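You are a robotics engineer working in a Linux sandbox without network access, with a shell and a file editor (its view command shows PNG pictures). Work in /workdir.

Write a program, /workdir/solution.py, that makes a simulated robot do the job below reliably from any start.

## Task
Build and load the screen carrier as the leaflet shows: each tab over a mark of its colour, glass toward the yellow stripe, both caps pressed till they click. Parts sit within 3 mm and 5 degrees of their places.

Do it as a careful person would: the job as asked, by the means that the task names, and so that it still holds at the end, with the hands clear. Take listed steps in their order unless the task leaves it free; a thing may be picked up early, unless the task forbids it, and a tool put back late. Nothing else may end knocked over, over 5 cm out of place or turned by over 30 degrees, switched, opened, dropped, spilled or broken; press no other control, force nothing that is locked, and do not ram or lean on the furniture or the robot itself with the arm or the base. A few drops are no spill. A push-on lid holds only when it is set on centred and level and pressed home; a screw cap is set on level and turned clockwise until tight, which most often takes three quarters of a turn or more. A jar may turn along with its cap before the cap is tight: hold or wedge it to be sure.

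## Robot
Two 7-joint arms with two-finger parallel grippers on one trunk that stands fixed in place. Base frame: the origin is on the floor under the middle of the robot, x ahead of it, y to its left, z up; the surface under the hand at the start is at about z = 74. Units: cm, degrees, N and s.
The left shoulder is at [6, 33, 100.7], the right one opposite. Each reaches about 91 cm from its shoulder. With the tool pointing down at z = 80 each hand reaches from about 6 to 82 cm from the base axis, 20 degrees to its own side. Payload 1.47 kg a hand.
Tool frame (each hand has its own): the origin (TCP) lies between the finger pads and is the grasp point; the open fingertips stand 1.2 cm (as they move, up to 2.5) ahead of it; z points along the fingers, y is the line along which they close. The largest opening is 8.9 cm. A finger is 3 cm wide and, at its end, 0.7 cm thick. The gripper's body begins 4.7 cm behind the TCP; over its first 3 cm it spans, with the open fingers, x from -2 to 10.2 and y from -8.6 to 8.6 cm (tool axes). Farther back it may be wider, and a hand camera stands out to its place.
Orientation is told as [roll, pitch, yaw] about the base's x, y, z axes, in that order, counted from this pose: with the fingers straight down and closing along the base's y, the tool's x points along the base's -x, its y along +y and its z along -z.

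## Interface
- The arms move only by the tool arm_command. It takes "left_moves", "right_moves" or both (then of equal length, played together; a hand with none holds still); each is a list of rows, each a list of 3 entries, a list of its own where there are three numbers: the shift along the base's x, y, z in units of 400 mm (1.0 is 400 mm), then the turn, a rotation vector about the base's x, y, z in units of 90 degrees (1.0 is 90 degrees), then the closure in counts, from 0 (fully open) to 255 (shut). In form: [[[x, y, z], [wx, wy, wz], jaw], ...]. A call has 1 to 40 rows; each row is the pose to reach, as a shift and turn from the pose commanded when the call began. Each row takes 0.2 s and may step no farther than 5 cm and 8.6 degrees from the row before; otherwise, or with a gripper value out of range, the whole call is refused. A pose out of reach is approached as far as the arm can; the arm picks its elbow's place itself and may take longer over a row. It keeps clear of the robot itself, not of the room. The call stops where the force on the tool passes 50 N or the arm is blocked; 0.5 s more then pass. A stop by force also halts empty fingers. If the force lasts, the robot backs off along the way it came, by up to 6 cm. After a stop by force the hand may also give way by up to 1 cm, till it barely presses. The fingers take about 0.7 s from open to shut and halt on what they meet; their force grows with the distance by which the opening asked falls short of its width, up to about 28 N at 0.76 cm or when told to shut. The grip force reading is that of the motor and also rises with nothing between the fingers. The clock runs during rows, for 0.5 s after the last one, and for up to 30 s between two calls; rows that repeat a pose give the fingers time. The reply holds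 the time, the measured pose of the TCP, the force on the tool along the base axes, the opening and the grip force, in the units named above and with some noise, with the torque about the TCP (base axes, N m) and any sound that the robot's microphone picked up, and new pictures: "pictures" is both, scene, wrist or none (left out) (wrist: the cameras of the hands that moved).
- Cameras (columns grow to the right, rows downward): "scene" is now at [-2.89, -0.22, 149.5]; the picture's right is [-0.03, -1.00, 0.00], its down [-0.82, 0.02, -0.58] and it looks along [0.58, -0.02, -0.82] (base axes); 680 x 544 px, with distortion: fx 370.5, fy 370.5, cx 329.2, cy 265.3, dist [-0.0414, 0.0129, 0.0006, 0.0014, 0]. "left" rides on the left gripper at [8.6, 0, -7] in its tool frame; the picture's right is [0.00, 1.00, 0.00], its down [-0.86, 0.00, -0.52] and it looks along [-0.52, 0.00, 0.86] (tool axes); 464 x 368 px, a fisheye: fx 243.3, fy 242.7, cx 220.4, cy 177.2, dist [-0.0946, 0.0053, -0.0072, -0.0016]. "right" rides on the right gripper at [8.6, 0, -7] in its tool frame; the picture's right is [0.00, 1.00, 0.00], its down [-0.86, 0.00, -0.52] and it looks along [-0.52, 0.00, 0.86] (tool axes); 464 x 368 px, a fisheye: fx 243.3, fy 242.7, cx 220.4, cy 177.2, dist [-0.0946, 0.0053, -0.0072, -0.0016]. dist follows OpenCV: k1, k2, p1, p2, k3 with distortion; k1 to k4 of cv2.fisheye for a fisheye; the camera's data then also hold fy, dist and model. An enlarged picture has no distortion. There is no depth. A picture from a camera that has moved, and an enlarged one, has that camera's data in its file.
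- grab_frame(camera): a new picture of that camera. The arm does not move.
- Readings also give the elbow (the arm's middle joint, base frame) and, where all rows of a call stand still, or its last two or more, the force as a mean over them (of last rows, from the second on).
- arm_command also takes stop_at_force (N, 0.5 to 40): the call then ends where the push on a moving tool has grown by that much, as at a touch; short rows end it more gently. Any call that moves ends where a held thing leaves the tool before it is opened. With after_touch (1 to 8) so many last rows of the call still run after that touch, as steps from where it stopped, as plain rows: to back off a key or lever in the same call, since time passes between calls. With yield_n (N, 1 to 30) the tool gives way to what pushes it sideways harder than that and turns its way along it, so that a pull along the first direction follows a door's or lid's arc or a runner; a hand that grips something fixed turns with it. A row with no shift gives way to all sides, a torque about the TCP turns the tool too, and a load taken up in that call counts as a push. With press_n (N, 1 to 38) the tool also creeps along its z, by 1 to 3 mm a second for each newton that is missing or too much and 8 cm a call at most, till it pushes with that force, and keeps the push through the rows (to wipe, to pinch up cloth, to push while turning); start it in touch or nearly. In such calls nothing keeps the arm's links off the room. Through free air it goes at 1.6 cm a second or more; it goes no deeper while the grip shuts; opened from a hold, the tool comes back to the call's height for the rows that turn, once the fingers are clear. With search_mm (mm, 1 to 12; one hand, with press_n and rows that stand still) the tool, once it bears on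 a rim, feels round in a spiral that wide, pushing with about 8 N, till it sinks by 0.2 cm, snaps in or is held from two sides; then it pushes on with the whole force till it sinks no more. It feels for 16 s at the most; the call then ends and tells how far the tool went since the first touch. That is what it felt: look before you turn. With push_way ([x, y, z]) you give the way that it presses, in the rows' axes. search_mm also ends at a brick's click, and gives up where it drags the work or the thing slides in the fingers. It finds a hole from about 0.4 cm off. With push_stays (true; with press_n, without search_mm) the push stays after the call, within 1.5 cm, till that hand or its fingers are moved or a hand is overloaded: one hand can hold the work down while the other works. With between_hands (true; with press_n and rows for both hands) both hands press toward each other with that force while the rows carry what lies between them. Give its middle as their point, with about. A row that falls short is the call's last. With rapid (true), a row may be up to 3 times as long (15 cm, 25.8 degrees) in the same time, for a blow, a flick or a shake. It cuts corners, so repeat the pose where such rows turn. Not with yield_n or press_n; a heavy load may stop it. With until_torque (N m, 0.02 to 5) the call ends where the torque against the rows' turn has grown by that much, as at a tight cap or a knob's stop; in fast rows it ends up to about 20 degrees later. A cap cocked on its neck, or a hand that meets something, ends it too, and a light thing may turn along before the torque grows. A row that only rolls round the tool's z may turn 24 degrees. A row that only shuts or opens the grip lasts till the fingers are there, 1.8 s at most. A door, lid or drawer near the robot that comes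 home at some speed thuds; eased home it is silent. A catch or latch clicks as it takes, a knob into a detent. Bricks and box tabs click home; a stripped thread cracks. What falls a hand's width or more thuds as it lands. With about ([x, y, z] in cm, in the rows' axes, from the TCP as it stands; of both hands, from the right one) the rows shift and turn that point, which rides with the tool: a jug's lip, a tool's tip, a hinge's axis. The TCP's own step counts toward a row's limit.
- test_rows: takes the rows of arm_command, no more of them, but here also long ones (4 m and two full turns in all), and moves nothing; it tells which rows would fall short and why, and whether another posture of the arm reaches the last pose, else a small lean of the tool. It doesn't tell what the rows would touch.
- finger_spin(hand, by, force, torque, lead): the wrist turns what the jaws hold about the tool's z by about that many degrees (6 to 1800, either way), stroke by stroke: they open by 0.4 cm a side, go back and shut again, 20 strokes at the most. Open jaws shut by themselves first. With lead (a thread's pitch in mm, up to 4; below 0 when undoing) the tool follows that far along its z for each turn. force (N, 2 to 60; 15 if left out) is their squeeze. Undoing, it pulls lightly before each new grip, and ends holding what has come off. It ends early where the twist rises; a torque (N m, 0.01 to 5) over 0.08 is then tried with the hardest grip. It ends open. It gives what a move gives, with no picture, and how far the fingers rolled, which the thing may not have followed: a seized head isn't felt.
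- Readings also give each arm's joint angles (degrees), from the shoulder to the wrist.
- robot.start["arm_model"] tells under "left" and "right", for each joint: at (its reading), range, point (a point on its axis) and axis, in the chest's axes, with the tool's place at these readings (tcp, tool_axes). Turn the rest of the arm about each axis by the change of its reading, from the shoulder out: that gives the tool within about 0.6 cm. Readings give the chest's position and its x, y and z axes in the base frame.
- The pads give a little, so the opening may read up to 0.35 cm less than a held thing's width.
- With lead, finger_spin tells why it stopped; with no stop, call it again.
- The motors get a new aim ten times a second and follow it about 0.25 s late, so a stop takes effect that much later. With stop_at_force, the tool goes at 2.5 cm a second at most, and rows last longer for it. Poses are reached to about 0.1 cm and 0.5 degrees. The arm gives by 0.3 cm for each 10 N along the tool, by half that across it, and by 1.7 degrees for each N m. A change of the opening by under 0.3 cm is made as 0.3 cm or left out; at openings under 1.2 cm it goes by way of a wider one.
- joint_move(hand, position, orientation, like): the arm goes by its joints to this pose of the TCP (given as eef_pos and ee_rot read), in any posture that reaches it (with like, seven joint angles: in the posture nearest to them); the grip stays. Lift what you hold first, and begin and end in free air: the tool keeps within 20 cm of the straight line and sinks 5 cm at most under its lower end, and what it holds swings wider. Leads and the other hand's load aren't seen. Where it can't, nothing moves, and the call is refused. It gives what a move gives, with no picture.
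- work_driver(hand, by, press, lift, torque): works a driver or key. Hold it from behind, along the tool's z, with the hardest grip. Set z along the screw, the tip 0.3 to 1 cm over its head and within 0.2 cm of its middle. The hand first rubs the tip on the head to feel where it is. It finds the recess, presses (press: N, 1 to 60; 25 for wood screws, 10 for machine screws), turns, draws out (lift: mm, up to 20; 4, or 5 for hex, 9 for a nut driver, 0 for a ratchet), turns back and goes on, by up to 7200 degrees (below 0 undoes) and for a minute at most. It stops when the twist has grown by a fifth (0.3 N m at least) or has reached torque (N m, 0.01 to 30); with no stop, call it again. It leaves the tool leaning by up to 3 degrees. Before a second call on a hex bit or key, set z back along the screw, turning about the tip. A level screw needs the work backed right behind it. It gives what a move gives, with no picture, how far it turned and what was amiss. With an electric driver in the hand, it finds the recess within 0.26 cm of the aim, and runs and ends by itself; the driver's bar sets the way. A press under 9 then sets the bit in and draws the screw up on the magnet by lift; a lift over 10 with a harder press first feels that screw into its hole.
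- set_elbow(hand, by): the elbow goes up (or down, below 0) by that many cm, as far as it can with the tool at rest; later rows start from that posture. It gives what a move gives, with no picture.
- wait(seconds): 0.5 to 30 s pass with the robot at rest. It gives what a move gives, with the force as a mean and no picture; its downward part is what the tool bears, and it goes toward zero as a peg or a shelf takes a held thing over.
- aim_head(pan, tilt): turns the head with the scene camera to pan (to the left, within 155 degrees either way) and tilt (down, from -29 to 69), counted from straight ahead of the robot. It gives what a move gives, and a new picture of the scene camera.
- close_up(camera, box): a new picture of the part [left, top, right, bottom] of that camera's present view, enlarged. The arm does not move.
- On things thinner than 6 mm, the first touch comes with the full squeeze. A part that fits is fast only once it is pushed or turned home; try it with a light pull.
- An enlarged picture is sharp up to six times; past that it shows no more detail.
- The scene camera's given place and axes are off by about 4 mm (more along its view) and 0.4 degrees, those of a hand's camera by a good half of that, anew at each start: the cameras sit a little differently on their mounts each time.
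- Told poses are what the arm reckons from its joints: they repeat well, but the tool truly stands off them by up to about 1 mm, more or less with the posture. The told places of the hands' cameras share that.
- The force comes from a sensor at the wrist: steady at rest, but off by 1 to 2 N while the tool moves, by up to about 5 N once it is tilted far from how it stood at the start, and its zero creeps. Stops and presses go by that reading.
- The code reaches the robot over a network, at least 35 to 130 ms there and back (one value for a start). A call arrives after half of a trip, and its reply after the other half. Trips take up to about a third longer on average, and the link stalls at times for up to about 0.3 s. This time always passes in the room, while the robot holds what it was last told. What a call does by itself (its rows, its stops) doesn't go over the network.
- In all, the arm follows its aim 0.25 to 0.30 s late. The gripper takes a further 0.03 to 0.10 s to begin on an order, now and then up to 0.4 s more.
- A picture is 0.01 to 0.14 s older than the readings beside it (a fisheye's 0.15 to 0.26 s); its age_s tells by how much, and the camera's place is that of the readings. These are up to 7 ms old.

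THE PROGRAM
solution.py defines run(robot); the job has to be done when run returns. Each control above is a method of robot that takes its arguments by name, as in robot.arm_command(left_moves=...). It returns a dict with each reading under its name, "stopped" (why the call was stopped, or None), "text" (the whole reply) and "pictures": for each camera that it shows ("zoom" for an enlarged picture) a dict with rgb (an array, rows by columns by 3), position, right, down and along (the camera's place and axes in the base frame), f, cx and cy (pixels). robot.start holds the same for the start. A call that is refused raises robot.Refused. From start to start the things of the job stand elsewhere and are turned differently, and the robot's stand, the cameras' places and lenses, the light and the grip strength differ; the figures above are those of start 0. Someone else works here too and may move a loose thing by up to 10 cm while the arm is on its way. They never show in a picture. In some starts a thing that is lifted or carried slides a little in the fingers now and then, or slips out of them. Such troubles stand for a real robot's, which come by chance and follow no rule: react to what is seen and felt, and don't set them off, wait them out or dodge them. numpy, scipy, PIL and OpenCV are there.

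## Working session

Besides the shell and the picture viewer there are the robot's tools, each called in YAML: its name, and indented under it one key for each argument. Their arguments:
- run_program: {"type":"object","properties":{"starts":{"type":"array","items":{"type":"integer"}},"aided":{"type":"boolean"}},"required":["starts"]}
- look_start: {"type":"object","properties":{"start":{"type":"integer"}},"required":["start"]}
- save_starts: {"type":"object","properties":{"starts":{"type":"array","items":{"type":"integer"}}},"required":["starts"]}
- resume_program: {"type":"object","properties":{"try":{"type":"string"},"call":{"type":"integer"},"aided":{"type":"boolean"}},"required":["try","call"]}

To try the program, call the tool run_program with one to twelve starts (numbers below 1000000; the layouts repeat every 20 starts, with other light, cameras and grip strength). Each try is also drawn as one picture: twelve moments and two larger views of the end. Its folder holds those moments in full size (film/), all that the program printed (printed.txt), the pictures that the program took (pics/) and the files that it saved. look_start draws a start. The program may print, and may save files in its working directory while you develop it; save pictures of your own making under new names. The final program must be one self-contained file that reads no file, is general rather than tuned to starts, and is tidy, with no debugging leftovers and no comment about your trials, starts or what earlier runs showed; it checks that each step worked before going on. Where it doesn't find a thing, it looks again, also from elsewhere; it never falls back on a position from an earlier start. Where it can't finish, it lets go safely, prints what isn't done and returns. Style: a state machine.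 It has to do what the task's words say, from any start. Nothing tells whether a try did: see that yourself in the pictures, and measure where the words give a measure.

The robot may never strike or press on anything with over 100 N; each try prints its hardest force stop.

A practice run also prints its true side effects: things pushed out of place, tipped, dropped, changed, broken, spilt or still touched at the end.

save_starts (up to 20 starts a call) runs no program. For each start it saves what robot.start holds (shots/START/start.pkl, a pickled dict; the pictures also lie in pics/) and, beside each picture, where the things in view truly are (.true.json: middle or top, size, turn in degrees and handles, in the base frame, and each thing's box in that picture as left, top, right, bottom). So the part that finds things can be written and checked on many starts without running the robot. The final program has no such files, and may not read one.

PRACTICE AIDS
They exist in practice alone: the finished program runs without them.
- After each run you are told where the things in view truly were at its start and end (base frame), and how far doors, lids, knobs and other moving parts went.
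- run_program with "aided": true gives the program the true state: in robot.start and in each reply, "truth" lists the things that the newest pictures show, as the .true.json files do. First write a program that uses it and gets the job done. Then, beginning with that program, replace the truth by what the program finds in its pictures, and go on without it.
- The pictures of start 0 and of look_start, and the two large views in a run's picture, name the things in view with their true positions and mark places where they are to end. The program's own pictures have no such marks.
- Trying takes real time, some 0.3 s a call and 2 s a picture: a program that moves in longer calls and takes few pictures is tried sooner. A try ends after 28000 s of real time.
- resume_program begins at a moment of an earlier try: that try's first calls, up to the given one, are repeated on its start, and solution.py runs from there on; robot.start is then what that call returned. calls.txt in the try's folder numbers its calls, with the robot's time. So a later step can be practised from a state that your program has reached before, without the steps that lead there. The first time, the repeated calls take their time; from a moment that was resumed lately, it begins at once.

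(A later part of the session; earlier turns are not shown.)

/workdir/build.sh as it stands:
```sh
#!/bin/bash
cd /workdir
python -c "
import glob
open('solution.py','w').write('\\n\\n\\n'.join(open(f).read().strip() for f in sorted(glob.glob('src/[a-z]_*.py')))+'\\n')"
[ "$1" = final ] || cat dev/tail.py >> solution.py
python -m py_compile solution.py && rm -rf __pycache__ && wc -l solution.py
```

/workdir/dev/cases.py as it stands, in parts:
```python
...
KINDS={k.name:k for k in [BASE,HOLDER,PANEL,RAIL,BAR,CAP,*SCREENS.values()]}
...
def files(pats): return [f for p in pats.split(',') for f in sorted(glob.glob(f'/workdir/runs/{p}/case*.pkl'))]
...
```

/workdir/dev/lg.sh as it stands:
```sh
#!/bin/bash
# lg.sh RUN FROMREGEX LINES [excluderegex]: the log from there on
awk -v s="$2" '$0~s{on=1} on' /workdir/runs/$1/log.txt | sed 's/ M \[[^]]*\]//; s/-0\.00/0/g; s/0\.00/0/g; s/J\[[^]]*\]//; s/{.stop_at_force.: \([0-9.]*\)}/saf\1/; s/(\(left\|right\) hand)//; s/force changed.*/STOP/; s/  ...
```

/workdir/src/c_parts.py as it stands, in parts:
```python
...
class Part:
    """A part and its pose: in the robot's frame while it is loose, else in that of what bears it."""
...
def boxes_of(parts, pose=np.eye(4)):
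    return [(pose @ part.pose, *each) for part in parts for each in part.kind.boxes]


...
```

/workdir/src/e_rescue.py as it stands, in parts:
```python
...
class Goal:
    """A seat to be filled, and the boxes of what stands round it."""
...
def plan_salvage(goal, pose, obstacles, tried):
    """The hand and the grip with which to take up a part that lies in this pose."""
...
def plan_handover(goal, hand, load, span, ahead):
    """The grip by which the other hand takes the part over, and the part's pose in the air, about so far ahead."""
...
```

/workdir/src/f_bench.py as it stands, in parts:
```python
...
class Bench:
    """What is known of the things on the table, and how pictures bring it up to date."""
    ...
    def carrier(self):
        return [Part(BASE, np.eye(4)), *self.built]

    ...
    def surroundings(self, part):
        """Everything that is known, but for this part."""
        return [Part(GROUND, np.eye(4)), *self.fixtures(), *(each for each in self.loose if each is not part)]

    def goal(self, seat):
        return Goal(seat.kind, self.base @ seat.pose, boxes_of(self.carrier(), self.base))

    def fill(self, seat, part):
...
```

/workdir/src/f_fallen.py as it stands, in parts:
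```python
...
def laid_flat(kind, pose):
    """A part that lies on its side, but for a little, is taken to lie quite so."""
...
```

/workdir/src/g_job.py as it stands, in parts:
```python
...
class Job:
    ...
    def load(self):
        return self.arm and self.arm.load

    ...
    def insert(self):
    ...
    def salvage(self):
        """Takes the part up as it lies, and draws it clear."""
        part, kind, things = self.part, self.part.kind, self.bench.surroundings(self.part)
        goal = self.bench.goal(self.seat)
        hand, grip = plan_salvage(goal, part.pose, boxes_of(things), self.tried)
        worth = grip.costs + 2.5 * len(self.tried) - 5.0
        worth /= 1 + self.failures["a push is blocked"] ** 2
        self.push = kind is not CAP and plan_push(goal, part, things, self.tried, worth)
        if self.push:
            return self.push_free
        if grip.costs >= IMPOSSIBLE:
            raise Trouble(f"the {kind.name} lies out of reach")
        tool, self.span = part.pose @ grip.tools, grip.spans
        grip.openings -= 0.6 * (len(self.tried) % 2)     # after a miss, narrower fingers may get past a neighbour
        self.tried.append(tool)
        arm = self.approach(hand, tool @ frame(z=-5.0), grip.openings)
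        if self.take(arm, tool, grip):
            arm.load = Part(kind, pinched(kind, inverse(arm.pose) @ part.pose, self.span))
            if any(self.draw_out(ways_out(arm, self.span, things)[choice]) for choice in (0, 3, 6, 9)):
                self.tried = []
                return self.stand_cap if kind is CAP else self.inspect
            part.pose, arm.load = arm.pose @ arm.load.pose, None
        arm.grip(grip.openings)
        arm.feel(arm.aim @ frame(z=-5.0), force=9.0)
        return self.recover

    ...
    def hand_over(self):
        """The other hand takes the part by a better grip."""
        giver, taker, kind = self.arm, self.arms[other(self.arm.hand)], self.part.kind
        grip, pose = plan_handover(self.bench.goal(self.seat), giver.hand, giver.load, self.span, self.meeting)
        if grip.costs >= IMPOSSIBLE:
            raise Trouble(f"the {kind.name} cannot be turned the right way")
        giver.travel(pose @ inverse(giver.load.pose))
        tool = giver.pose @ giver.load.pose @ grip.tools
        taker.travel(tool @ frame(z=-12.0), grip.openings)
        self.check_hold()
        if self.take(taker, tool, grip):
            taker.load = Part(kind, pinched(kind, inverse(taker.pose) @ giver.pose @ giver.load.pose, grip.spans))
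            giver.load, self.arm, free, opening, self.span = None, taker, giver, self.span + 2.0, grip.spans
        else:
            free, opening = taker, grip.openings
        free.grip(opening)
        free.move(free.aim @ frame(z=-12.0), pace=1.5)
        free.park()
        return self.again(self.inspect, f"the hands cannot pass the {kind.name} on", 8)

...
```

View /workdir/runs/086_start3012/film.png

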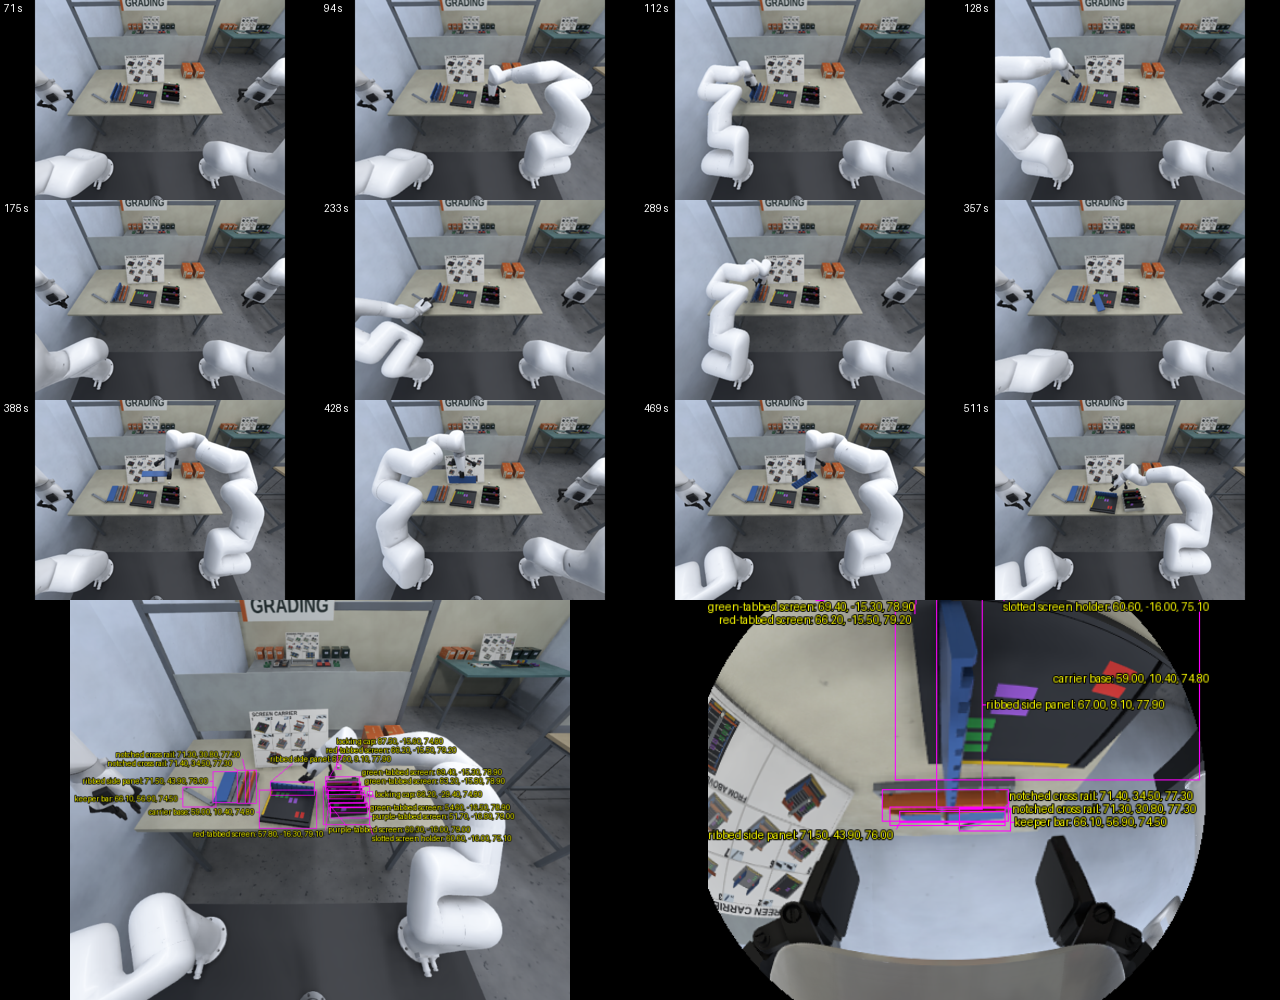

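```bash
cd /workdir && dev/lg.sh 086_start3012 "^align" 40; ls runs/086_start3012/film
```

```text
align side panel step 0
 #164 r n23 [71.23 2.62 94.51] [-14.8 -31.9 108.1] F [1.2 -1.0 -0.3] o 1.09 
 #165 r n8 [72.61 4.32 84.88] [0.2 -39.6 81.0] F [1.4 -0.8 -0.2] o 1.09 
 #166 r n6 [72.61 4.30 82.46] [0.1 -39.6 81.0] F [1.9 -0.6 0.1] o 1.09 saf4.5 
 load moved [0 0 0 0 0 0] 
 fit2 pic167 group sup 0.91 of 212 moved [0.19 -0.02 0 -0.05 0 0] at [65.24 11.42 74.00 -98.78] 
insert side panel step 0
 #168 r n2 [72.56 3.95 83.00] [0.2 -37.5 80.9] F [1.9 -0.7 -0.1] o 1.09 
 #169 r n12 [72.69 4.07 80.76] [0.0 -40.3 81.2] F [-1.7 -4.7 7.1] o 1.09 saf10.0 
 short ok
slide_base side panel step 0
 #170 r n1 [72.44 3.98 80.77] [-0.8 -40.3 81.7] F [6.4 0.5 0.1] o 1.09 
 #171 r n1 [72.07 3.84 80.92] [-1.1 -40.4 81.9] F [9.5 1.7 0.2] o 1.09 
 #172 r n1 [71.68 3.75 80.99] [-1.2 -40.4 82.0] F [10.1 1.8 0.0] o 1.09 
 #173 r n1 [71.20 3.68 81.01] [-1.1 -40.3 82.0] F [10.0 1.4 0.0] o 1.09 
 #174 r n1 [70.74 3.59 81.02] [-1.1 -40.3 81.9] F [9.3 1.0 0.5] o 1.09 
 #175 r n1 [70.25 3.52 80.98] [-1.0 -40.3 81.8] F [9.3 1.4 -0.3] o 1.09 
 #176 r n1 [69.76 3.43 80.98] [-1.0 -40.3 81.7] F [8.6 0.9 -0.1] o 1.09 
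 #177 r n1 [69.31 3.39 80.96] [-1.0 -40.2 81.8] F [9.9 1.6 0.2] o 1.09 
 #178 r n1 [68.85 3.28 80.98] [-1.1 -40.3 81.8] F [8.4 0.8 -0.2] o 1.09 
 #179 r n1 [68.38 3.18 80.99] [-1.0 -40.3 81.8] F [8.5 0.9 0.1] o 1.09 
 #180 r n1 [67.92 3.11 80.99] [-1.1 -40.3 81.8] F [9.0 0.5 -0.1] o 1.09 
 #181 r n1 [67.47 3.02 81.02] [-1.1 -40.3 81.8] F [9.4 1.5 -0.1] o 1.09 
 #182 r n1 [66.98 2.95 81.03] [-1.1 -40.3 81.8] F [8.3 0.1 -0.1] o 1.09 
 #183 r n1 [66.52 2.88 81.01] [-1.1 -40.3 81.8] F [9.9 1.5 0.3] o 1.09 
 #184 r n1 [66.08 2.79 81.00] [-1.0 -40.2 81.7] F [8.3 0.9 0.1] o 1.09 
 #185 r n2 [66.23 2.84 80.78] [0.0 -40.4 81.1] F [0.9 -1.4 0.4] o 1.12 
release side panel step 0
 #186 r n2 [66.31 2.87 80.75] [0.1 -40.4 81.1] F [1.0 -0.5 -0.2] o 2.03 
 #187 r n5 [66.28 2.86 85.00] [0.0 -40.4 81.0] F [1.2 -0.7 -0.3] o 2.03 
check side panel step 0
 #188 r n4 [66.28 2.86 89.19] [-0.1 -40.3 81.3] F [1.3 -0.8 0.0] o 8.89 
 fit3 pic189 group sup 0.88 of 261 moved [-0.28 0.09 0 -0.43 0 0] at [58.91 10.43 74.00 -99.21] 
 panel sup 0.86 of 63 off [0.08 0.55] 
 fit4 pic189 side panel sup 0.94 of 63 moved [0 -0.01 0.03 -0.10 -0.31 0] at [66.63 9.26 81.16 80.48] 
secure side panel step 0
STATE 1 call 189
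00_71s.png
01_94s.png
02_112s.png
03_128s.png
04_175s.png
05_233s.png
06_289s.png
07_357s.png
08_388s.png
09_428s.png
10_469s.png
11_511s.png
```

```bash
cd /workdir && python - <<'E'
def edit(p,*pairs):
    s=open(p).read()
    for old,new,n in pairs:
        assert s.count(old)==n,(old,s.count(old))
        s=s.replace(old,new)
    open(p,'w').write(s)
edit('src/f_bench.py',('''    def goal(self, seat):
        return Goal(seat.kind, self.base @ seat.pose, boxes_of(self.carrier(), self.base))
''','''    def goal(self, seat, part):
        return Goal(seat.kind, self.base @ seat.pose, boxes_of(self.surroundings(part)))
''',1))
edit('src/g_job.py',
('''        goal = self.bench.goal(self.seat)
        hand, grip''','''        goal = self.bench.goal(self.seat, part)
        hand, grip''',1),
('''        goal = self.bench.goal(self.seat)
        costs''','''        goal = self.bench.goal(self.seat, self.part)
        costs''',1),
('''        grip, pose = plan_handover(self.bench.goal(self.seat), giver.hand, giver.load, self.span, self.meeting)
''','''        goal = self.bench.goal(self.seat, self.part)
        grip, pose = plan_handover(goal, giver.hand, giver.load, self.span, self.meeting)
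''',1))
E
cat > dev/t_goal.py <<'E'
import sys; sys.path.insert(0,'/workdir/dev')
from cases import *
import time
np.set_printoptions(precision=1,suppress=True,linewidth=200)
n=0; t0=t1=0
for f in files(sys.argv[1]):
    d=pickle.load(open(f,'rb'))
    if d['found'] is None or d['part'][0]=='cap': continue
    P=lambda l:[Part(KINDS[n],p) for n,p in l]
    b=Bench(); b.base,b.holder,b.leaflet,b.built,b.todo,b.loose,b.rack=d['base'],d['holder'],d['leaflet'],P(d['built']),P(d['todo']),P(d['loose']),d.get('rack')
    kind=KINDS[d['part'][0]]; pose=laid_flat(kind,d['found']); part=Part(kind,pose); O=boxes_of(b.surroundings(part)); seat=Part(kind,d['seat'][1])
    old,new=Goal(kind,b.base@seat.pose,boxes_of(b.carrier(),b.base)),b.goal(seat,part)
    t=time.process_time(); g0=plan_salvage(old,pose,O,[])[1]; t0+=time.process_time()-t
    t=time.process_time(); g1=plan_salvage(new,pose,O,[])[1]; t1+=time.process_time()-t; n+=1
    if abs(g0.costs-g1.costs)>0.05 or abs(old.least_cost-new.least_cost)>0.05: print(f[14:],kind.name,g0.costs,g1.costs,old.least_cost,new.least_cost)
print(n,t0/n,t1/n)
E
timeout 500 python dev/t_goal.py '08*,07*,06*'; ./build.sh; awk 'length>120' src/*.py
```

```text
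102 1.2194572624509805 1.2876608477352924
2907 solution.py
```

run_program:
  starts: [3016,3017,3018,3019,3020,3021,3022,3023,3024,3025,3026,3027]

```text
start 3016: the program ran to its end; ended at 654 s after 355 calls; force stops 0; side effects: none; picture: runs/087_start3016/film.png
truly, at the start (base frame, cm): carrier base middle [70.3, -6.6, 74.8], turned 93.0 degrees; ribbed side panel middle [62.5, 21.1, 77.8], turned -99.0 degrees; notched cross rail middle [61.4, 13.9, 77.3], turned -9.0 degrees; ribbed side panel middle [61.9, 17.3, 77.8], turned -99.0 degrees; notched cross rail middle [60.8, 10.1, 77.3], turned -9.0 degrees; keeper bar middle [73.6, 29.6, 74.5], turned 89.0 degrees; green-tabbed screen middle [64.0, -29.5, 78.9], turned -86.0 degrees; green-tabbed screen middle [55.3, -30.1, 78.9], turned -86.0 degrees; green-tabbed screen middle [69.7, -29.1, 78.9], turned 94.0 degrees; purple-tabbed screen middle [52.4, -30.3, 79.0], turned -86.0 degrees; purple-tabbed screen middle [61.1, -29.7, 79.0], turned 94.0 degrees; red-tabbed screen middle [58.2, -29.9, 79.1], turned -86.0 degrees; red-tabbed screen middle [66.9, -29.3, 79.1], turned -86.0 degrees; locking cap middle [70.9, -44.6, 74.8], turned 162.0 degrees; locking cap middle [91.6, -39.2, 74.8], turned 37.0 degrees; slotted panel holder middle [61.7, 15.8, 74.7], turned -99.0 degrees
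truly, at the end (base frame, cm): carrier base middle [58.6, -7.0, 74.8], turned 95.0 degrees; ribbed side panel middle [59.4, -15.3, 77.9], turned 95.0 degrees; notched cross rail middle [49.2, -7.8, 82.6], turned -85.0 degrees; ribbed side panel middle [57.9, 1.3, 77.9], turned -85.0 degrees; notched cross rail middle [68.0, -6.2, 82.6], turned 95.0 degrees; keeper bar middle [58.5, -7.0, 83.7], turned 95.0 degrees; green-tabbed screen middle [63.4, -6.5, 79.9], turned 95.0 degrees; green-tabbed screen middle [61.0, -6.7, 79.9], turned 95.0 degrees; green-tabbed screen middle [65.8, -6.3, 79.9], turned 95.0 degrees; purple-tabbed screen middle [56.2, -7.1, 80.0], turned 95.0 degrees; purple-tabbed screen middle [58.6, -6.9, 80.0], turned 95.0 degrees; red-tabbed screen middle [53.9, -7.3, 80.1], turned 95.0 degrees; red-tabbed screen middle [51.5, -7.5, 80.1], turned 95.0 degrees; locking cap middle [49.2, -7.8, 85.1], turned -54.0 degrees; locking cap middle [68.0, -6.2, 85.1], turned 87.0 degrees
The carrier is built and loaded.

start 3017: the program ran to its end; ended at 655 s after 339 calls; force stops 0; side effects: none; picture: runs/087_start3017/film.png
truly, at the start (base frame, cm): carrier base middle [49.1, 2.0, 74.8], turned 171.0 degrees; ribbed side panel middle [53.3, 32.9, 77.8], turned -90.0 degrees; notched cross rail middle [53.3, 25.6, 77.3], turned 0.0 degrees; ribbed side panel middle [53.3, 29.1, 77.8], turned -90.0 degrees; notched cross rail middle [53.3, 21.8, 77.3], turned 0.0 degrees; keeper bar middle [50.5, 42.8, 74.5], turned -113.0 degrees; green-tabbed screen middle [55.3, -23.6, 78.9], turned -93.0 degrees; green-tabbed screen middle [46.6, -23.1, 78.9], turned -93.0 degrees; green-tabbed screen middle [61.1, -23.9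, 78.9], turned 87.0 degrees; purple-tabbed screen middle [43.7, -22.9, 79.0], turned -93.0 degrees; purple-tabbed screen middle [52.4, -23.4, 79.0], turned 87.0 degrees; red-tabbed screen middle [49.5, -23.2, 79.1], turned -93.0 degrees; red-tabbed screen middle [58.2, -23.7, 79.1], turned -93.0 degrees; locking cap middle [64.4, -9.4, 74.8], turned -155.0 degrees; locking cap middle [41.4, -40.9, 74.8], turned 132.0 degrees; slotted screen holder middle [52.4, -23.4, 75.1], turned -93.0 degrees
truly, at the end (base frame, cm): carrier base middle [49.1, 1.9, 74.8], turned 171.0 degrees; ribbed side panel middle [57.3, 0.6, 77.9], turned 171.0 degrees; notched cross rail middle [50.7, 11.2, 82.6], turned -9.0 degrees; ribbed side panel middle [40.9, 3.3, 77.9], turned -9.0 degrees; notched cross rail middle [47.6, -7.4, 82.6], turned -9.0 degrees; keeper bar middle [49.2, 1.8, 83.7], turned -9.0 degrees; green-tabbed screen middle [49.9, 6.7, 79.9], turned 171.0 degrees; green-tabbed screen middle [49.5, 4.3, 79.9], turned 171.0 degrees; green-tabbed screen middle [50.3, 9.1, 79.9], turned 171.0 degrees; purple-tabbed screen middle [48.7, -0.5, 80.0], turned 171.0 degrees; purple-tabbed screen middle [49.1, 1.9, 80.0], turned 171.0 degrees; red-tabbed screen middle [48.3, -2.9, 80.1], turned 171.0 degrees; red-tabbed screen middle [47.9, -5.2, 80.1], turned 171.0 degrees; locking cap middle [47.6, -7.4, 85.1], turned -120.0 degrees; locking cap middle [50.7, 11.2, 85.1], turned -25.0 degrees; slotted panel holder middle [53.3, 27.4, 74.7], turned -90.0 degrees
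The carrier is built and loaded.

start 3018: the program ran to its end; ended at 675 s after 348 calls; force stops 0; side effects: none; picture: runs/087_start3018/film.png
truly, at the start (base frame, cm): carrier base middle [53.8, 10.0, 74.8], turned 89.0 degrees; ribbed side panel middle [60.0, 38.5, 77.8], turned -93.0 degrees; notched cross rail middle [59.6, 31.3, 77.3], turned -3.0 degrees; ribbed side panel middle [59.8, 34.7, 77.8], turned -93.0 degrees; notched cross rail middle [59.4, 27.5, 77.3], turned -3.0 degrees; keeper bar middle [54.9, 52.6, 74.5], turned 141.0 degrees; green-tabbed screen middle [63.2, -14.3, 78.9], turned -81.0 degrees; green-tabbed screen middle [54.6, -15.7, 78.9], turned -81.0 degrees; green-tabbed screen middle [68.9, -13.5, 78.9], turned 99.0 degrees; purple-tabbed screen middle [51.7, -16.1, 79.0], turned -81.0 degrees; purple-tabbed screen middle [60.3, -14.8, 79.0], turned 99.0 degrees; red-tabbed screen middle [57.5, -15.2, 79.1], turned -81.0 degrees; red-tabbed screen middle [66.1, -13.9, 79.1], turned -81.0 degrees; locking cap middle [44.7, -9.4, 74.8], turned -151.0 degrees; locking cap middle [56.6, -39.2, 74.8], turned 140.0 degrees; slotted screen holder middle [60.3, -14.8, 75.1], turned -81.0 degrees
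truly, at the end (base frame, cm): carrier base middle [53.8, 10.0, 74.8], turned 89.0 degrees; ribbed side panel middle [53.6, 1.7, 77.9], turned 89.0 degrees; notched cross rail middle [44.4, 10.2, 82.6], turned -91.0 degrees; ribbed side panel middle [54.0, 18.4, 77.9], turned -91.0 degrees; notched cross rail middle [63.2, 9.8, 82.6], turned -91.0 degrees; keeper bar middle [53.9, 10.0, 83.7], turned 89.0 degrees; green-tabbed screen middle [58.5, 9.9, 79.9], turned 89.0 degrees; green-tabbed screen middle [56.2, 10.0, 79.9], turned 89.0 degrees; green-tabbed screen middle [60.9, 9.8, 79.9], turned 89.0 degrees; purple-tabbed screen middle [51.3, 10.1, 80.0], turned 89.0 degrees; purple-tabbed screen middle [53.8, 10.0, 80.0], turned 89.0 degrees; red-tabbed screen middle [48.9, 10.1, 80.1], turned 89.0 degrees; red-tabbed screen middle [46.5, 10.2, 80.1], turned 89.0 degrees; locking cap middle [63.2, 9.8, 85.1], turned 28.0 degrees; locking cap middle [44.4, 10.2, 85.1], turned -86.0 degrees; slotted panel holder middle [59.7, 33.1, 74.7], turned -93.0 degrees
The carrier is built and loaded.

start 3019: the program ran to its end; ended at 547 s after 304 calls; force stops 0; side effects: none; picture: runs/087_start3019/film.png
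truly, at the start (base frame, cm): carrier base middle [53.8, -0.8, 74.8], turned 0.0 degrees; ribbed side panel middle [64.1, 28.9, 77.8], turned -98.0 degrees; notched cross rail middle [63.1, 21.7, 77.3], turned -8.0 degrees; ribbed side panel middle [63.6, 25.1, 77.8], turned -98.0 degrees; notched cross rail middle [62.5, 17.9, 77.3], turned -8.0 degrees; keeper bar middle [60.0, 42.3, 74.5], turned 84.0 degrees; green-tabbed screen middle [68.2, -24.1, 78.9], turned -89.0 degrees; green-tabbed screen middle [59.5, -24.3, 78.9], turned -89.0 degrees; green-tabbed screen middle [74.0, -24.0, 78.9], turned 91.0 degrees; purple-tabbed screen middle [56.6, -24.4, 79.0], turned -89.0 degrees; purple-tabbed screen middle [65.3, -24.2, 79.0], turned 91.0 degrees; red-tabbed screen middle [62.4, -24.3, 79.1], turned -89.0 degrees; red-tabbed screen middle [71.1, -24.1, 79.1], turned -89.0 degrees; locking cap middle [69.5, -42.7, 74.8], turned -49.0 degrees; locking cap middle [50.3, -37.2, 74.8], turned 39.0 degrees; slotted panel holder middle [63.3, 23.6, 74.7], turned -98.0 degrees
truly, at the end (base frame, cm): carrier base middle [53.8, -0.9, 74.8], turned 0.0 degrees; ribbed side panel middle [45.5, -0.9, 77.9], turned 0.0 degrees; notched cross rail middle [53.9, 8.5, 82.6], turned 0.0 degrees; ribbed side panel middle [62.2, -1.0, 77.9], turned 180.0 degrees; notched cross rail middle [53.8, -10.4, 82.6], turned 0.0 degrees; keeper bar middle [53.9, -1.0, 83.7], turned 0.0 degrees; green-tabbed screen middle [53.8, -5.8, 79.9], turned 0.0 degrees; green-tabbed screen middle [53.8, -3.3, 79.9], turned -1.0 degrees; green-tabbed screen middle [53.8, -8.1, 79.9], turned -1.0 degrees; purple-tabbed screen middle [53.8, 1.4, 80.0], turned 0.0 degrees; purple-tabbed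 screen middle [53.8, -0.9, 80.0], turned -1.0 degrees; red-tabbed screen middle [53.9, 3.9, 80.1], turned -1.0 degrees; red-tabbed screen middle [53.9, 6.3, 80.1], turned -1.0 degrees; locking cap middle [53.9, 8.5, 85.1], turned -4.0 degrees; locking cap middle [53.8, -10.4, 85.1], turned -112.0 degrees
The carrier is built and loaded.

start 3020: the program ran to its end; ended at 606 s after 321 calls; force stops 0; side effects: none; picture: runs/087_start3020/film.png
truly, at the start (base frame, cm): carrier base middle [49.6, -5.1, 74.8], turned -83.0 degrees; ribbed side panel middle [45.8, 22.3, 77.8], turned -87.0 degrees; notched cross rail middle [46.2, 15.0, 77.3], turned 3.0 degrees; ribbed side panel middle [46.0, 18.5, 77.8], turned -87.0 degrees; notched cross rail middle [46.4, 11.2, 77.3], turned 3.0 degrees; keeper bar middle [54.6, 35.8, 74.5], turned 98.0 degrees; green-tabbed screen middle [52.2, -28.6, 78.9], turned -91.0 degrees; green-tabbed screen middle [43.5, -28.5, 78.9], turned -91.0 degrees; green-tabbed screen middle [58.0, -28.6, 78.9], turned 89.0 degrees; purple-tabbed screen middle [40.6, -28.5, 79.0], turned -91.0 degrees; purple-tabbed screen middle [49.3, -28.6, 79.0], turned 89.0 degrees; red-tabbed screen middle [46.4, -28.5, 79.1], turned -91.0 degrees; red-tabbed screen middle [55.1, -28.6, 79.1], turned -91.0 degrees; locking cap middle [59.6, -42.6, 74.8], turned -136.0 degrees; locking cap middle [66.4, -28.7, 74.8], turned 134.0 degrees; slotted panel holder middle [46.1, 16.9, 74.7], turned -87.0 degrees
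truly, at the end (base frame, cm): carrier base middle [49.5, -5.1, 74.8], turned -83.0 degrees; ribbed side panel middle [50.6, -13.4, 77.9], turned 97.0 degrees; notched cross rail middle [59.0, -3.9, 82.6], turned 97.0 degrees; ribbed side panel middle [48.6, 3.2, 77.9], turned -83.0 degrees; notched cross rail middle [40.3, -6.3, 82.6], turned -83.0 degrees; keeper bar middle [49.5, -5.1, 83.7], turned -83.0 degrees; green-tabbed screen middle [44.9, -5.6, 79.9], turned -83.0 degrees; green-tabbed screen middle [42.5, -5.9, 79.9], turned -83.0 degrees; green-tabbed screen middle [47.3, -5.3, 79.9], turned -83.0 degrees; purple-tabbed screen middle [49.6, -5.1, 80.0], turned -83.0 degrees; purple-tabbed screen middle [52.0, -4.8, 80.0], turned -83.0 degrees; red-tabbed screen middle [54.4, -4.5, 80.1], turned -83.0 degrees; red-tabbed screen middle [56.8, -4.2, 80.1], turned -83.0 degrees; locking cap middle [59.0, -3.9, 85.1], turned -114.0 degrees; locking cap middle [40.3, -6.3, 85.1], turned 170.0 degrees; slotted screen holder middle [49.3, -28.6, 75.1], turned -91.0 degrees
The carrier is built and loaded.

start 3021: the program ran to its end; ended at 586 s after 313 calls; force stops 0; side effects: none; picture: runs/087_start3021/film.png
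truly, at the start (base frame, cm): carrier base middle [58.9, -8.4, 74.8], turned -88.0 degrees; ribbed side panel middle [56.6, 21.9, 77.8], turned -86.0 degrees; notched cross rail middle [57.1, 14.7, 77.3], turned 4.0 degrees; ribbed side panel middle [56.9, 18.1, 77.8], turned -86.0 degrees; notched cross rail middle [57.3, 10.9, 77.3], turned 4.0 degrees; keeper bar middle [53.2, 35.6, 74.5], turned -102.0 degrees; green-tabbed screen middle [55.8, -30.9, 78.9], turned -87.0 degrees; green-tabbed screen middle [47.2, -31.4, 78.9], turned -87.0 degrees; green-tabbed screen middle [61.6, -30.6, 78.9], turned 93.0 degrees; purple-tabbed screen middle [44.3, -31.6, 79.0], turned -87.0 degrees; purple-tabbed screen middle [53.0, -31.1, 79.0], turned 93.0 degrees; red-tabbed screen middle [50.1, -31.3, 79.1], turned -87.0 degrees; red-tabbed screen middle [58.7, -30.7, 79.1], turned -87.0 degrees; locking cap middle [41.1, -48.4, 74.8], turned 167.0 degrees; locking cap middle [56.7, -44.7, 74.8], turned -163.0 degrees; slotted screen holder middle [53.0, -31.1, 75.1], turned -87.0 degrees
truly, at the end (base frame, cm): carrier base middle [58.9, -8.4, 74.8], turned -88.0 degrees; ribbed side panel middle [59.2, -16.7, 77.9], turned 92.0 degrees; notched cross rail middle [49.5, -8.8, 82.6], turned -88.0 degrees; ribbed side panel middle [58.6, 0.0, 77.9], turned -88.0 degrees; notched cross rail middle [68.3, -8.0, 82.6], turned 92.0 degrees; keeper bar middle [58.9, -8.3, 83.7], turned 93.0 degrees; green-tabbed screen middle [54.1, -8.6, 79.9], turned -88.0 degrees; green-tabbed screen middle [56.5, -8.5, 79.9], turned -88.0 degrees; green-tabbed screen middle [51.6, -8.7, 79.9], turned -88.0 degrees; purple-tabbed screen middle [61.3, -8.3, 80.0], turned -88.0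 degrees; purple-tabbed screen middle [58.9, -8.4, 80.0], turned -88.0 degrees; red-tabbed screen middle [63.7, -8.2, 80.1], turned -88.0 degrees; red-tabbed screen middle [66.1, -8.1, 80.1], turned -88.0 degrees; locking cap middle [49.5, -8.8, 85.1], turned -161.0 degrees; locking cap middle [68.3, -8.0, 85.1], turned -145.0 degrees; slotted screen holder middle [53.0, -31.1, 75.1], turned -87.0 degrees
The carrier is built and loaded.

start 3022: the program ran to its end; ended at 761 s after 358 calls; force stops 0; side effects: none; picture: runs/087_start3022/film.png
truly, at the start (base frame, cm): carrier base middle [58.1, 4.1, 74.8], turned 91.0 degrees; ribbed side panel middle [64.3, 36.2, 77.8], turned -92.0 degrees; notched cross rail middle [64.1, 29.0, 77.3], turned -2.0 degrees; ribbed side panel middle [64.2, 32.4, 77.8], turned -92.0 degrees; notched cross rail middle [64.0, 25.2, 77.3], turned -2.0 degrees; keeper bar middle [74.9, 54.3, 74.5], turned -49.0 degrees; green-tabbed screen middle [62.7, -18.0, 78.9], turned -91.0 degrees; green-tabbed screen middle [54.0, -17.8, 78.9], turned -91.0 degrees; green-tabbed screen middle [68.5, -18.2, 78.9], turned 89.0 degrees; purple-tabbed screen middle [51.1, -17.8, 79.0], turned -91.0 degrees; purple-tabbed screen middle [59.8, -18.0, 79.0], turned 89.0 degrees; red-tabbed screen middle [56.9, -17.9, 79.1], turned -91.0 degrees; red-tabbed screen middle [65.6, -18.1, 79.1], turned -91.0 degrees; locking cap middle [48.0, -32.6, 74.8], turned -67.0 degrees; locking cap middle [77.2, -17.8, 74.8], turned 41.0 degrees; slotted screen holder middle [59.8, -18.0, 75.1], turned -91.0 degrees
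truly, at the end (base frame, cm): carrier base middle [58.1, 4.0, 74.8], turned 91.0 degrees; ribbed side panel middle [58.3, -4.3, 77.9], turned 91.0 degrees; notched cross rail middle [48.8, 3.9, 82.6], turned -89.0 degrees; ribbed side panel middle [58.0, 12.4, 77.9], turned -89.0 degrees; notched cross rail middle [67.6, 4.2, 82.6], turned -89.0 degrees; keeper bar middle [58.1, 4.0, 83.7], turned -89.0 degrees; green-tabbed screen middle [62.9, 4.1, 79.9], turned 91.0 degrees; green-tabbed screen middle [60.5, 4.1, 79.9], turned 91.0 degrees; green-tabbed screen middle [65.3, 4.2, 79.9], turned 91.0 degrees; purple-tabbed screen middle [55.7, 4.0, 80.0], turned 91.0 degrees; purple-tabbed screen middle [58.1, 4.0, 80.0], turned 91.0 degrees; red-tabbed screen middle [53.3, 4.0, 80.1], turned 91.0 degrees; red-tabbed screen middle [50.9, 3.9, 80.1], turned 91.0 degrees; locking cap middle [48.8, 3.9, 85.1], turned -118.0 degrees; locking cap middle [67.6, 4.2, 85.1], turned 86.0 degrees
The carrier is built and loaded.

start 3023: the program ran to its end; ended at 602 s after 323 calls; force stops 0; side effects: none; picture: runs/087_start3023/film.png
truly, at the start (base frame, cm): carrier base middle [58.3, -10.0, 74.8], turned -90.0 degrees; ribbed side panel middle [57.7, 16.5, 77.8], turned -95.0 degrees; notched cross rail middle [57.1, 9.2, 77.3], turned -5.0 degrees; ribbed side panel middle [57.4, 12.7, 77.8], turned -95.0 degrees; notched cross rail middle [56.8, 5.4, 77.3], turned -5.0 degrees; keeper bar middle [69.8, 27.5, 74.5], turned 110.0 degrees; green-tabbed screen middle [63.3, -31.3, 78.9], turned -89.0 degrees; green-tabbed screen middle [54.6, -31.4, 78.9], turned -89.0 degrees; green-tabbed screen middle [69.1, -31.2, 78.9],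 turned 91.0 degrees; purple-tabbed screen middle [51.7, -31.4, 79.0], turned -89.0 degrees; purple-tabbed screen middle [60.4, -31.3, 79.0], turned 91.0 degrees; red-tabbed screen middle [57.5, -31.4, 79.1], turned -89.0 degrees; red-tabbed screen middle [66.2, -31.2, 79.1], turned -89.0 degrees; locking cap middle [73.0, -44.5, 74.8], turned -30.0 degrees; locking cap middle [44.6, -40.3, 74.8], turned 100.0 degrees; slotted screen holder middle [60.4, -31.3, 75.1], turned -89.0 degrees
truly, at the end (base frame, cm): carrier base middle [58.3, -10.0, 74.8], turned -90.0 degrees; ribbed side panel middle [58.2, -1.6, 77.9], turned -90.0 degrees; notched cross rail middle [67.7, -9.9, 82.6], turned -90.0 degrees; ribbed side panel middle [58.3, -18.3, 77.9], turned 90.0 degrees; notched cross rail middle [48.9, -10.0, 82.6], turned 90.0 degrees; keeper bar middle [58.2, -10.0, 83.7], turned -89.0 degrees; green-tabbed screen middle [53.4, -9.9, 79.9], turned -90.0 degrees; green-tabbed screen middle [55.9, -9.9, 79.9], turned -90.0 degrees; green-tabbed screen middle [51.0, -9.9, 79.9], turned -90.0 degrees; purple-tabbed screen middle [60.6, -9.9, 80.0], turned -90.0 degrees; purple-tabbed screen middle [58.2, -9.9, 80.0], turned -90.0 degrees; red-tabbed screen middle [63.0, -9.9, 80.1], turned -90.0 degrees; red-tabbed screen middle [65.4, -9.8, 80.1], turned -90.0 degrees; locking cap middle [67.7, -9.9, 85.1], turned -14.0 degrees; locking cap middle [48.9, -10.0, 85.1], turned -65.0 degrees; slotted screen holder middle [60.4, -31.3, 75.1], turned -89.0 degrees
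The carrier is built and loaded.

start 3024: the program ran to its end; ended at 603 s after 326 calls; force stops 0; side effects: none; picture: runs/087_start3024/film.png
truly, at the start (base frame, cm): carrier base middle [56.5, -5.2, 74.8], turned -75.0 degrees; ribbed side panel middle [62.9, 25.6, 77.8], turned -93.0 degrees; notched cross rail middle [62.6, 18.3, 77.3], turned -3.0 degrees; ribbed side panel middle [62.7, 21.8, 77.8], turned -93.0 degrees; notched cross rail middle [62.4, 14.5, 77.3], turned -3.0 degrees; keeper bar middle [60.9, 41.3, 74.5], turned -97.0 degrees; green-tabbed screen middle [64.0, -32.8, 78.9], turned -85.0 degrees; green-tabbed screen middle [55.4, -33.6, 78.9], turned -85.0 degrees; green-tabbed screen middle [69.8, -32.3, 78.9], turned 95.0 degrees; purple-tabbed screen middle [52.5, -33.8, 79.0], turned -85.0 degrees; purple-tabbed screen middle [61.2, -33.1, 79.0], turned 95.0 degrees; red-tabbed screen middle [58.3, -33.3, 79.1], turned -85.0 degrees; red-tabbed screen middle [66.9, -32.5, 79.1], turned -85.0 degrees; locking cap middle [40.6, -45.7, 74.8], turned 116.0 degrees; locking cap middle [39.8, -26.5, 74.8], turned 18.0 degrees; slotted panel holder middle [62.7, 20.2, 74.7], turned -93.0 degrees
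truly, at the end (base frame, cm): carrier base middle [56.5, -5.2, 74.8], turned -75.0 degrees; ribbed side panel middle [54.4, 2.8, 77.9], turned -75.0 degrees; notched cross rail middle [65.6, -2.8, 82.6], turned 105.0 degrees; ribbed side panel middle [58.7, -13.3, 77.9], turned 105.0 degrees; notched cross rail middle [47.5, -7.7, 82.6], turned -75.0 degrees; keeper bar middle [56.6, -5.2, 83.7], turned 105.0 degrees; green-tabbed screen middle [52.0, -6.5, 79.9], turned -75.0 degrees; green-tabbed screen middle [54.3, -5.9, 79.9], turned -75.0 degrees; green-tabbed screen middle [49.6, -7.2, 79.9], turned -75.0 degrees; purple-tabbed screen middle [58.9, -4.6, 80.0], turned -75.0 degrees; purple-tabbed screen middle [56.6, -5.2, 80.0], turned -75.0 degrees; red-tabbed screen middle [61.2, -4.0, 80.1], turned -75.0 degrees; red-tabbed screen middle [63.5, -3.4, 80.1], turned -75.0 degrees; locking cap middle [65.6, -2.8, 85.1], turned 161.0 degrees; locking cap middle [47.5, -7.7, 85.1], turned 34.0 degrees; slotted screen holder middle [61.2, -33.1, 75.1], turned -85.0 degrees
The carrier is built and loaded.

start 3025: the program ran to its end; ended at 605 s after 316 calls; force stops 0; side effects: none; picture: runs/087_start3025/film.png
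truly, at the start (base frame, cm): carrier base middle [58.6, -1.2, 74.8], turned -103.0 degrees; ribbed side panel middle [57.5, 27.3, 77.8], turned -85.0 degrees; notched cross rail middle [58.2, 20.1, 77.3], turned 5.0 degrees; ribbed side panel middle [57.9, 23.5, 77.8], turned -85.0 degrees; notched cross rail middle [58.5, 16.3, 77.3], turned 5.0 degrees; keeper bar middle [54.9, 36.2, 74.5], turned 97.0 degrees; green-tabbed screen middle [64.8, -28.7, 78.9], turned -97.0 degrees; green-tabbed screen middle [56.1, -27.7, 78.9], turned -97.0 degrees; green-tabbed screen middle [70.5, -29.4, 78.9], turned 83.0 degrees; purple-tabbed screen middle [53.3, -27.3, 79.0], turned -97.0 degrees; purple-tabbed screen middle [61.9, -28.4, 79.0], turned 83.0 degrees; red-tabbed screen middle [59.0, -28.0, 79.1], turned -97.0 degrees; red-tabbed screen middle [67.7, -29.1, 79.1], turned -97.0 degrees; locking cap middle [47.1, -22.4, 74.8], turned 23.0 degrees; locking cap middle [46.5, -30.8, 74.8], turned -77.0 degrees; slotted panel holder middle [58.0, 22.0, 74.7], turned -85.0 degrees
truly, at the end (base frame, cm): carrier base middle [58.6, -1.2, 74.8], turned -103.0 degrees; ribbed side panel middle [60.4, 6.9, 77.9], turned -103.0 degrees; notched cross rail middle [49.3, 0.8, 82.6], turned 77.0 degrees; ribbed side panel middle [56.7, -9.4, 77.9], turned 77.0 degrees; notched cross rail middle [67.7, -3.3, 82.6], turned 77.0 degrees; keeper bar middle [58.4, -1.3, 83.7], turned 78.0 degrees; green-tabbed screen middle [53.9, -0.2, 79.9], turned -103.0 degrees; green-tabbed screen middle [56.2, -0.8, 79.9], turned -103.0 degrees; green-tabbed screen middle [51.5, 0.3, 79.9], turned -103.0 degrees; purple-tabbed screen middle [60.9, -1.8, 80.0], turned -103.0 degrees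; purple-tabbed screen middle [58.5, -1.3, 80.0], turned -103.0 degrees; red-tabbed screen middle [63.2, -2.3, 80.1], turned -103.0 degrees; red-tabbed screen middle [65.6, -2.8, 80.1], turned -103.0 degrees; locking cap middle [49.3, 0.8, 85.1], turned -131.0 degrees; locking cap middle [67.7, -3.3, 85.1], turned -149.0 degrees
The carrier is built and loaded.

start 3026: the program ran to its end; ended at 730 s after 381 calls; force stops 0; side effects: none; picture: runs/087_start3026/film.png
truly, at the start (base frame, cm): carrier base middle [55.2, -6.8, 74.8], turned 102.0 degrees; ribbed side panel middle [49.7, 21.3, 77.8], turned -88.0 degrees; notched cross rail middle [50.0, 14.0, 77.3], turned 2.0 degrees; ribbed side panel middle [49.9, 17.5, 77.8], turned -88.0 degrees; notched cross rail middle [50.2, 10.2, 77.3], turned 2.0 degrees; keeper bar middle [55.3, 35.5, 74.5], turned 68.0 degrees; green-tabbed screen middle [62.7, -33.4, 78.9], turned -88.0 degrees; green-tabbed screen middle [54.0, -33.7, 78.9], turned -88.0 degrees; green-tabbed screen middle [68.5, -33.2, 78.9], turned 92.0 degrees; purple-tabbed screen middle [51.1, -33.8, 79.0], turned -88.0 degrees; purple-tabbed screen middle [59.8, -33.5, 79.0], turned 92.0 degrees; red-tabbed screen middle [56.9, -33.6, 79.1], turned -88.0 degrees; red-tabbed screen middle [65.6, -33.3, 79.1], turned -88.0 degrees; locking cap middle [53.8, -57.7, 74.8], turned -48.0 degrees; locking cap middle [45.2, -27.6, 74.8], turned 120.0 degrees; slotted screen holder middle [59.8, -33.5, 75.1], turned -88.0 degrees
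truly, at the end (base frame, cm): carrier base middle [55.2, -6.8, 74.8], turned 102.0 degrees; ribbed side panel middle [53.5, 1.4, 77.9], turned -77.0 degrees; notched cross rail middle [64.5, -4.8, 82.6], turned 102.0 degrees; ribbed side panel middle [57.0, -14.9, 77.9], turned 102.0 degrees; notched cross rail middle [46.1, -8.8, 82.6], turned -78.0 degrees; keeper bar middle [55.4, -6.9, 83.7], turned 103.0 degrees; green-tabbed screen middle [60.0, -5.7, 79.9], turned 102.0 degrees; green-tabbed screen middle [57.6, -6.2, 79.9], turned 102.0 degrees; green-tabbed screen middle [62.3, -5.2, 79.9], turned 102.0 degrees; purple-tabbed screen middle [52.9, -7.2, 80.0], turned 102.0 degrees; purple-tabbed screen middle [55.3, -6.7, 80.0], turned 102.0 degrees; red-tabbed screen middle [50.6, -7.8, 80.1], turned 102.0 degrees; red-tabbed screen middle [48.3, -8.3, 80.1], turned 102.0 degrees; locking cap middle [46.1, -8.8, 85.1], turned 116.0 degrees; locking cap middle [64.5, -4.8, 85.1], turned 24.0 degrees; slotted screen holder middle [59.8, -33.5, 75.1], turned -88.0 degrees
The carrier is built and loaded.

start 3027: the program ran to its end; ended at 620 s after 324 calls; force stops 0; side effects: none; picture: runs/087_start3027/film.png
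truly, at the start (base frame, cm): carrier base middle [60.4, 9.2, 74.8], turned -2.0 degrees; ribbed side panel middle [62.9, 37.5, 77.8], turned -81.0 degrees; notched cross rail middle [64.1, 30.3, 77.3], turned 9.0 degrees; ribbed side panel middle [63.6, 33.8, 77.8], turned -81.0 degrees; notched cross rail middle [64.8, 26.6, 77.3], turned 9.0 degrees; keeper bar middle [73.9, 52.0, 74.5], turned 61.0 degrees; green-tabbed screen middle [72.6, -14.6, 78.9], turned -91.0 degrees; green-tabbed screen middle [63.9, -14.5, 78.9], turned -91.0 degrees; green-tabbed screen middle [78.4, -14.8, 78.9], turned 89.0 degrees; purple-tabbed screen middle [61.0, -14.4, 79.0], turned -91.0 degrees; purple-tabbed screen middle [69.7, -14.6, 79.0], turned 89.0 degrees; red-tabbed screen middle [66.8, -14.5, 79.1], turned -91.0 degrees; red-tabbed screen middle [75.5, -14.7, 79.1], turned -91.0 degrees; locking cap middle [87.1, -20.9, 74.8], turned -81.0 degrees; locking cap middle [80.3, -28.8, 74.8], turned -55.0 degrees; slotted panel holder middle [63.8, 32.2, 74.7], turned -81.0 degrees
truly, at the end (base frame, cm): carrier base middle [60.5, 9.2, 74.8], turned -2.0 degrees; ribbed side panel middle [52.1, 9.5, 77.9], turned -2.0 degrees; notched cross rail middle [60.2, -0.1, 82.6], turned -2.0 degrees; ribbed side panel middle [68.8, 9.0, 77.9], turned 178.0 degrees; notched cross rail middle [60.8, 18.7, 82.6], turned -2.0 degrees; keeper bar middle [60.6, 9.3, 83.7], turned 178.0 degrees; green-tabbed screen middle [60.4, 4.5, 79.9], turned -2.0 degrees; green-tabbed screen middle [60.4, 6.9, 79.9], turned -2.0 degrees; green-tabbed screen middle [60.3, 2.1, 79.9], turned -2.0 degrees; purple-tabbed screen middle [60.6, 11.6, 80.0], turned -2.0 degrees; purple-tabbed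 screen middle [60.5, 9.3, 80.0], turned -2.0 degrees; red-tabbed screen middle [60.7, 16.5, 80.1], turned -2.0 degrees; red-tabbed screen middle [60.7, 14.1, 80.1], turned -2.0 degrees; locking cap middle [60.2, -0.1, 85.1], turned 174.0 degrees; locking cap middle [60.8, 18.7, 85.1], turned 4.0 degrees
The carrier is built and loaded.
```

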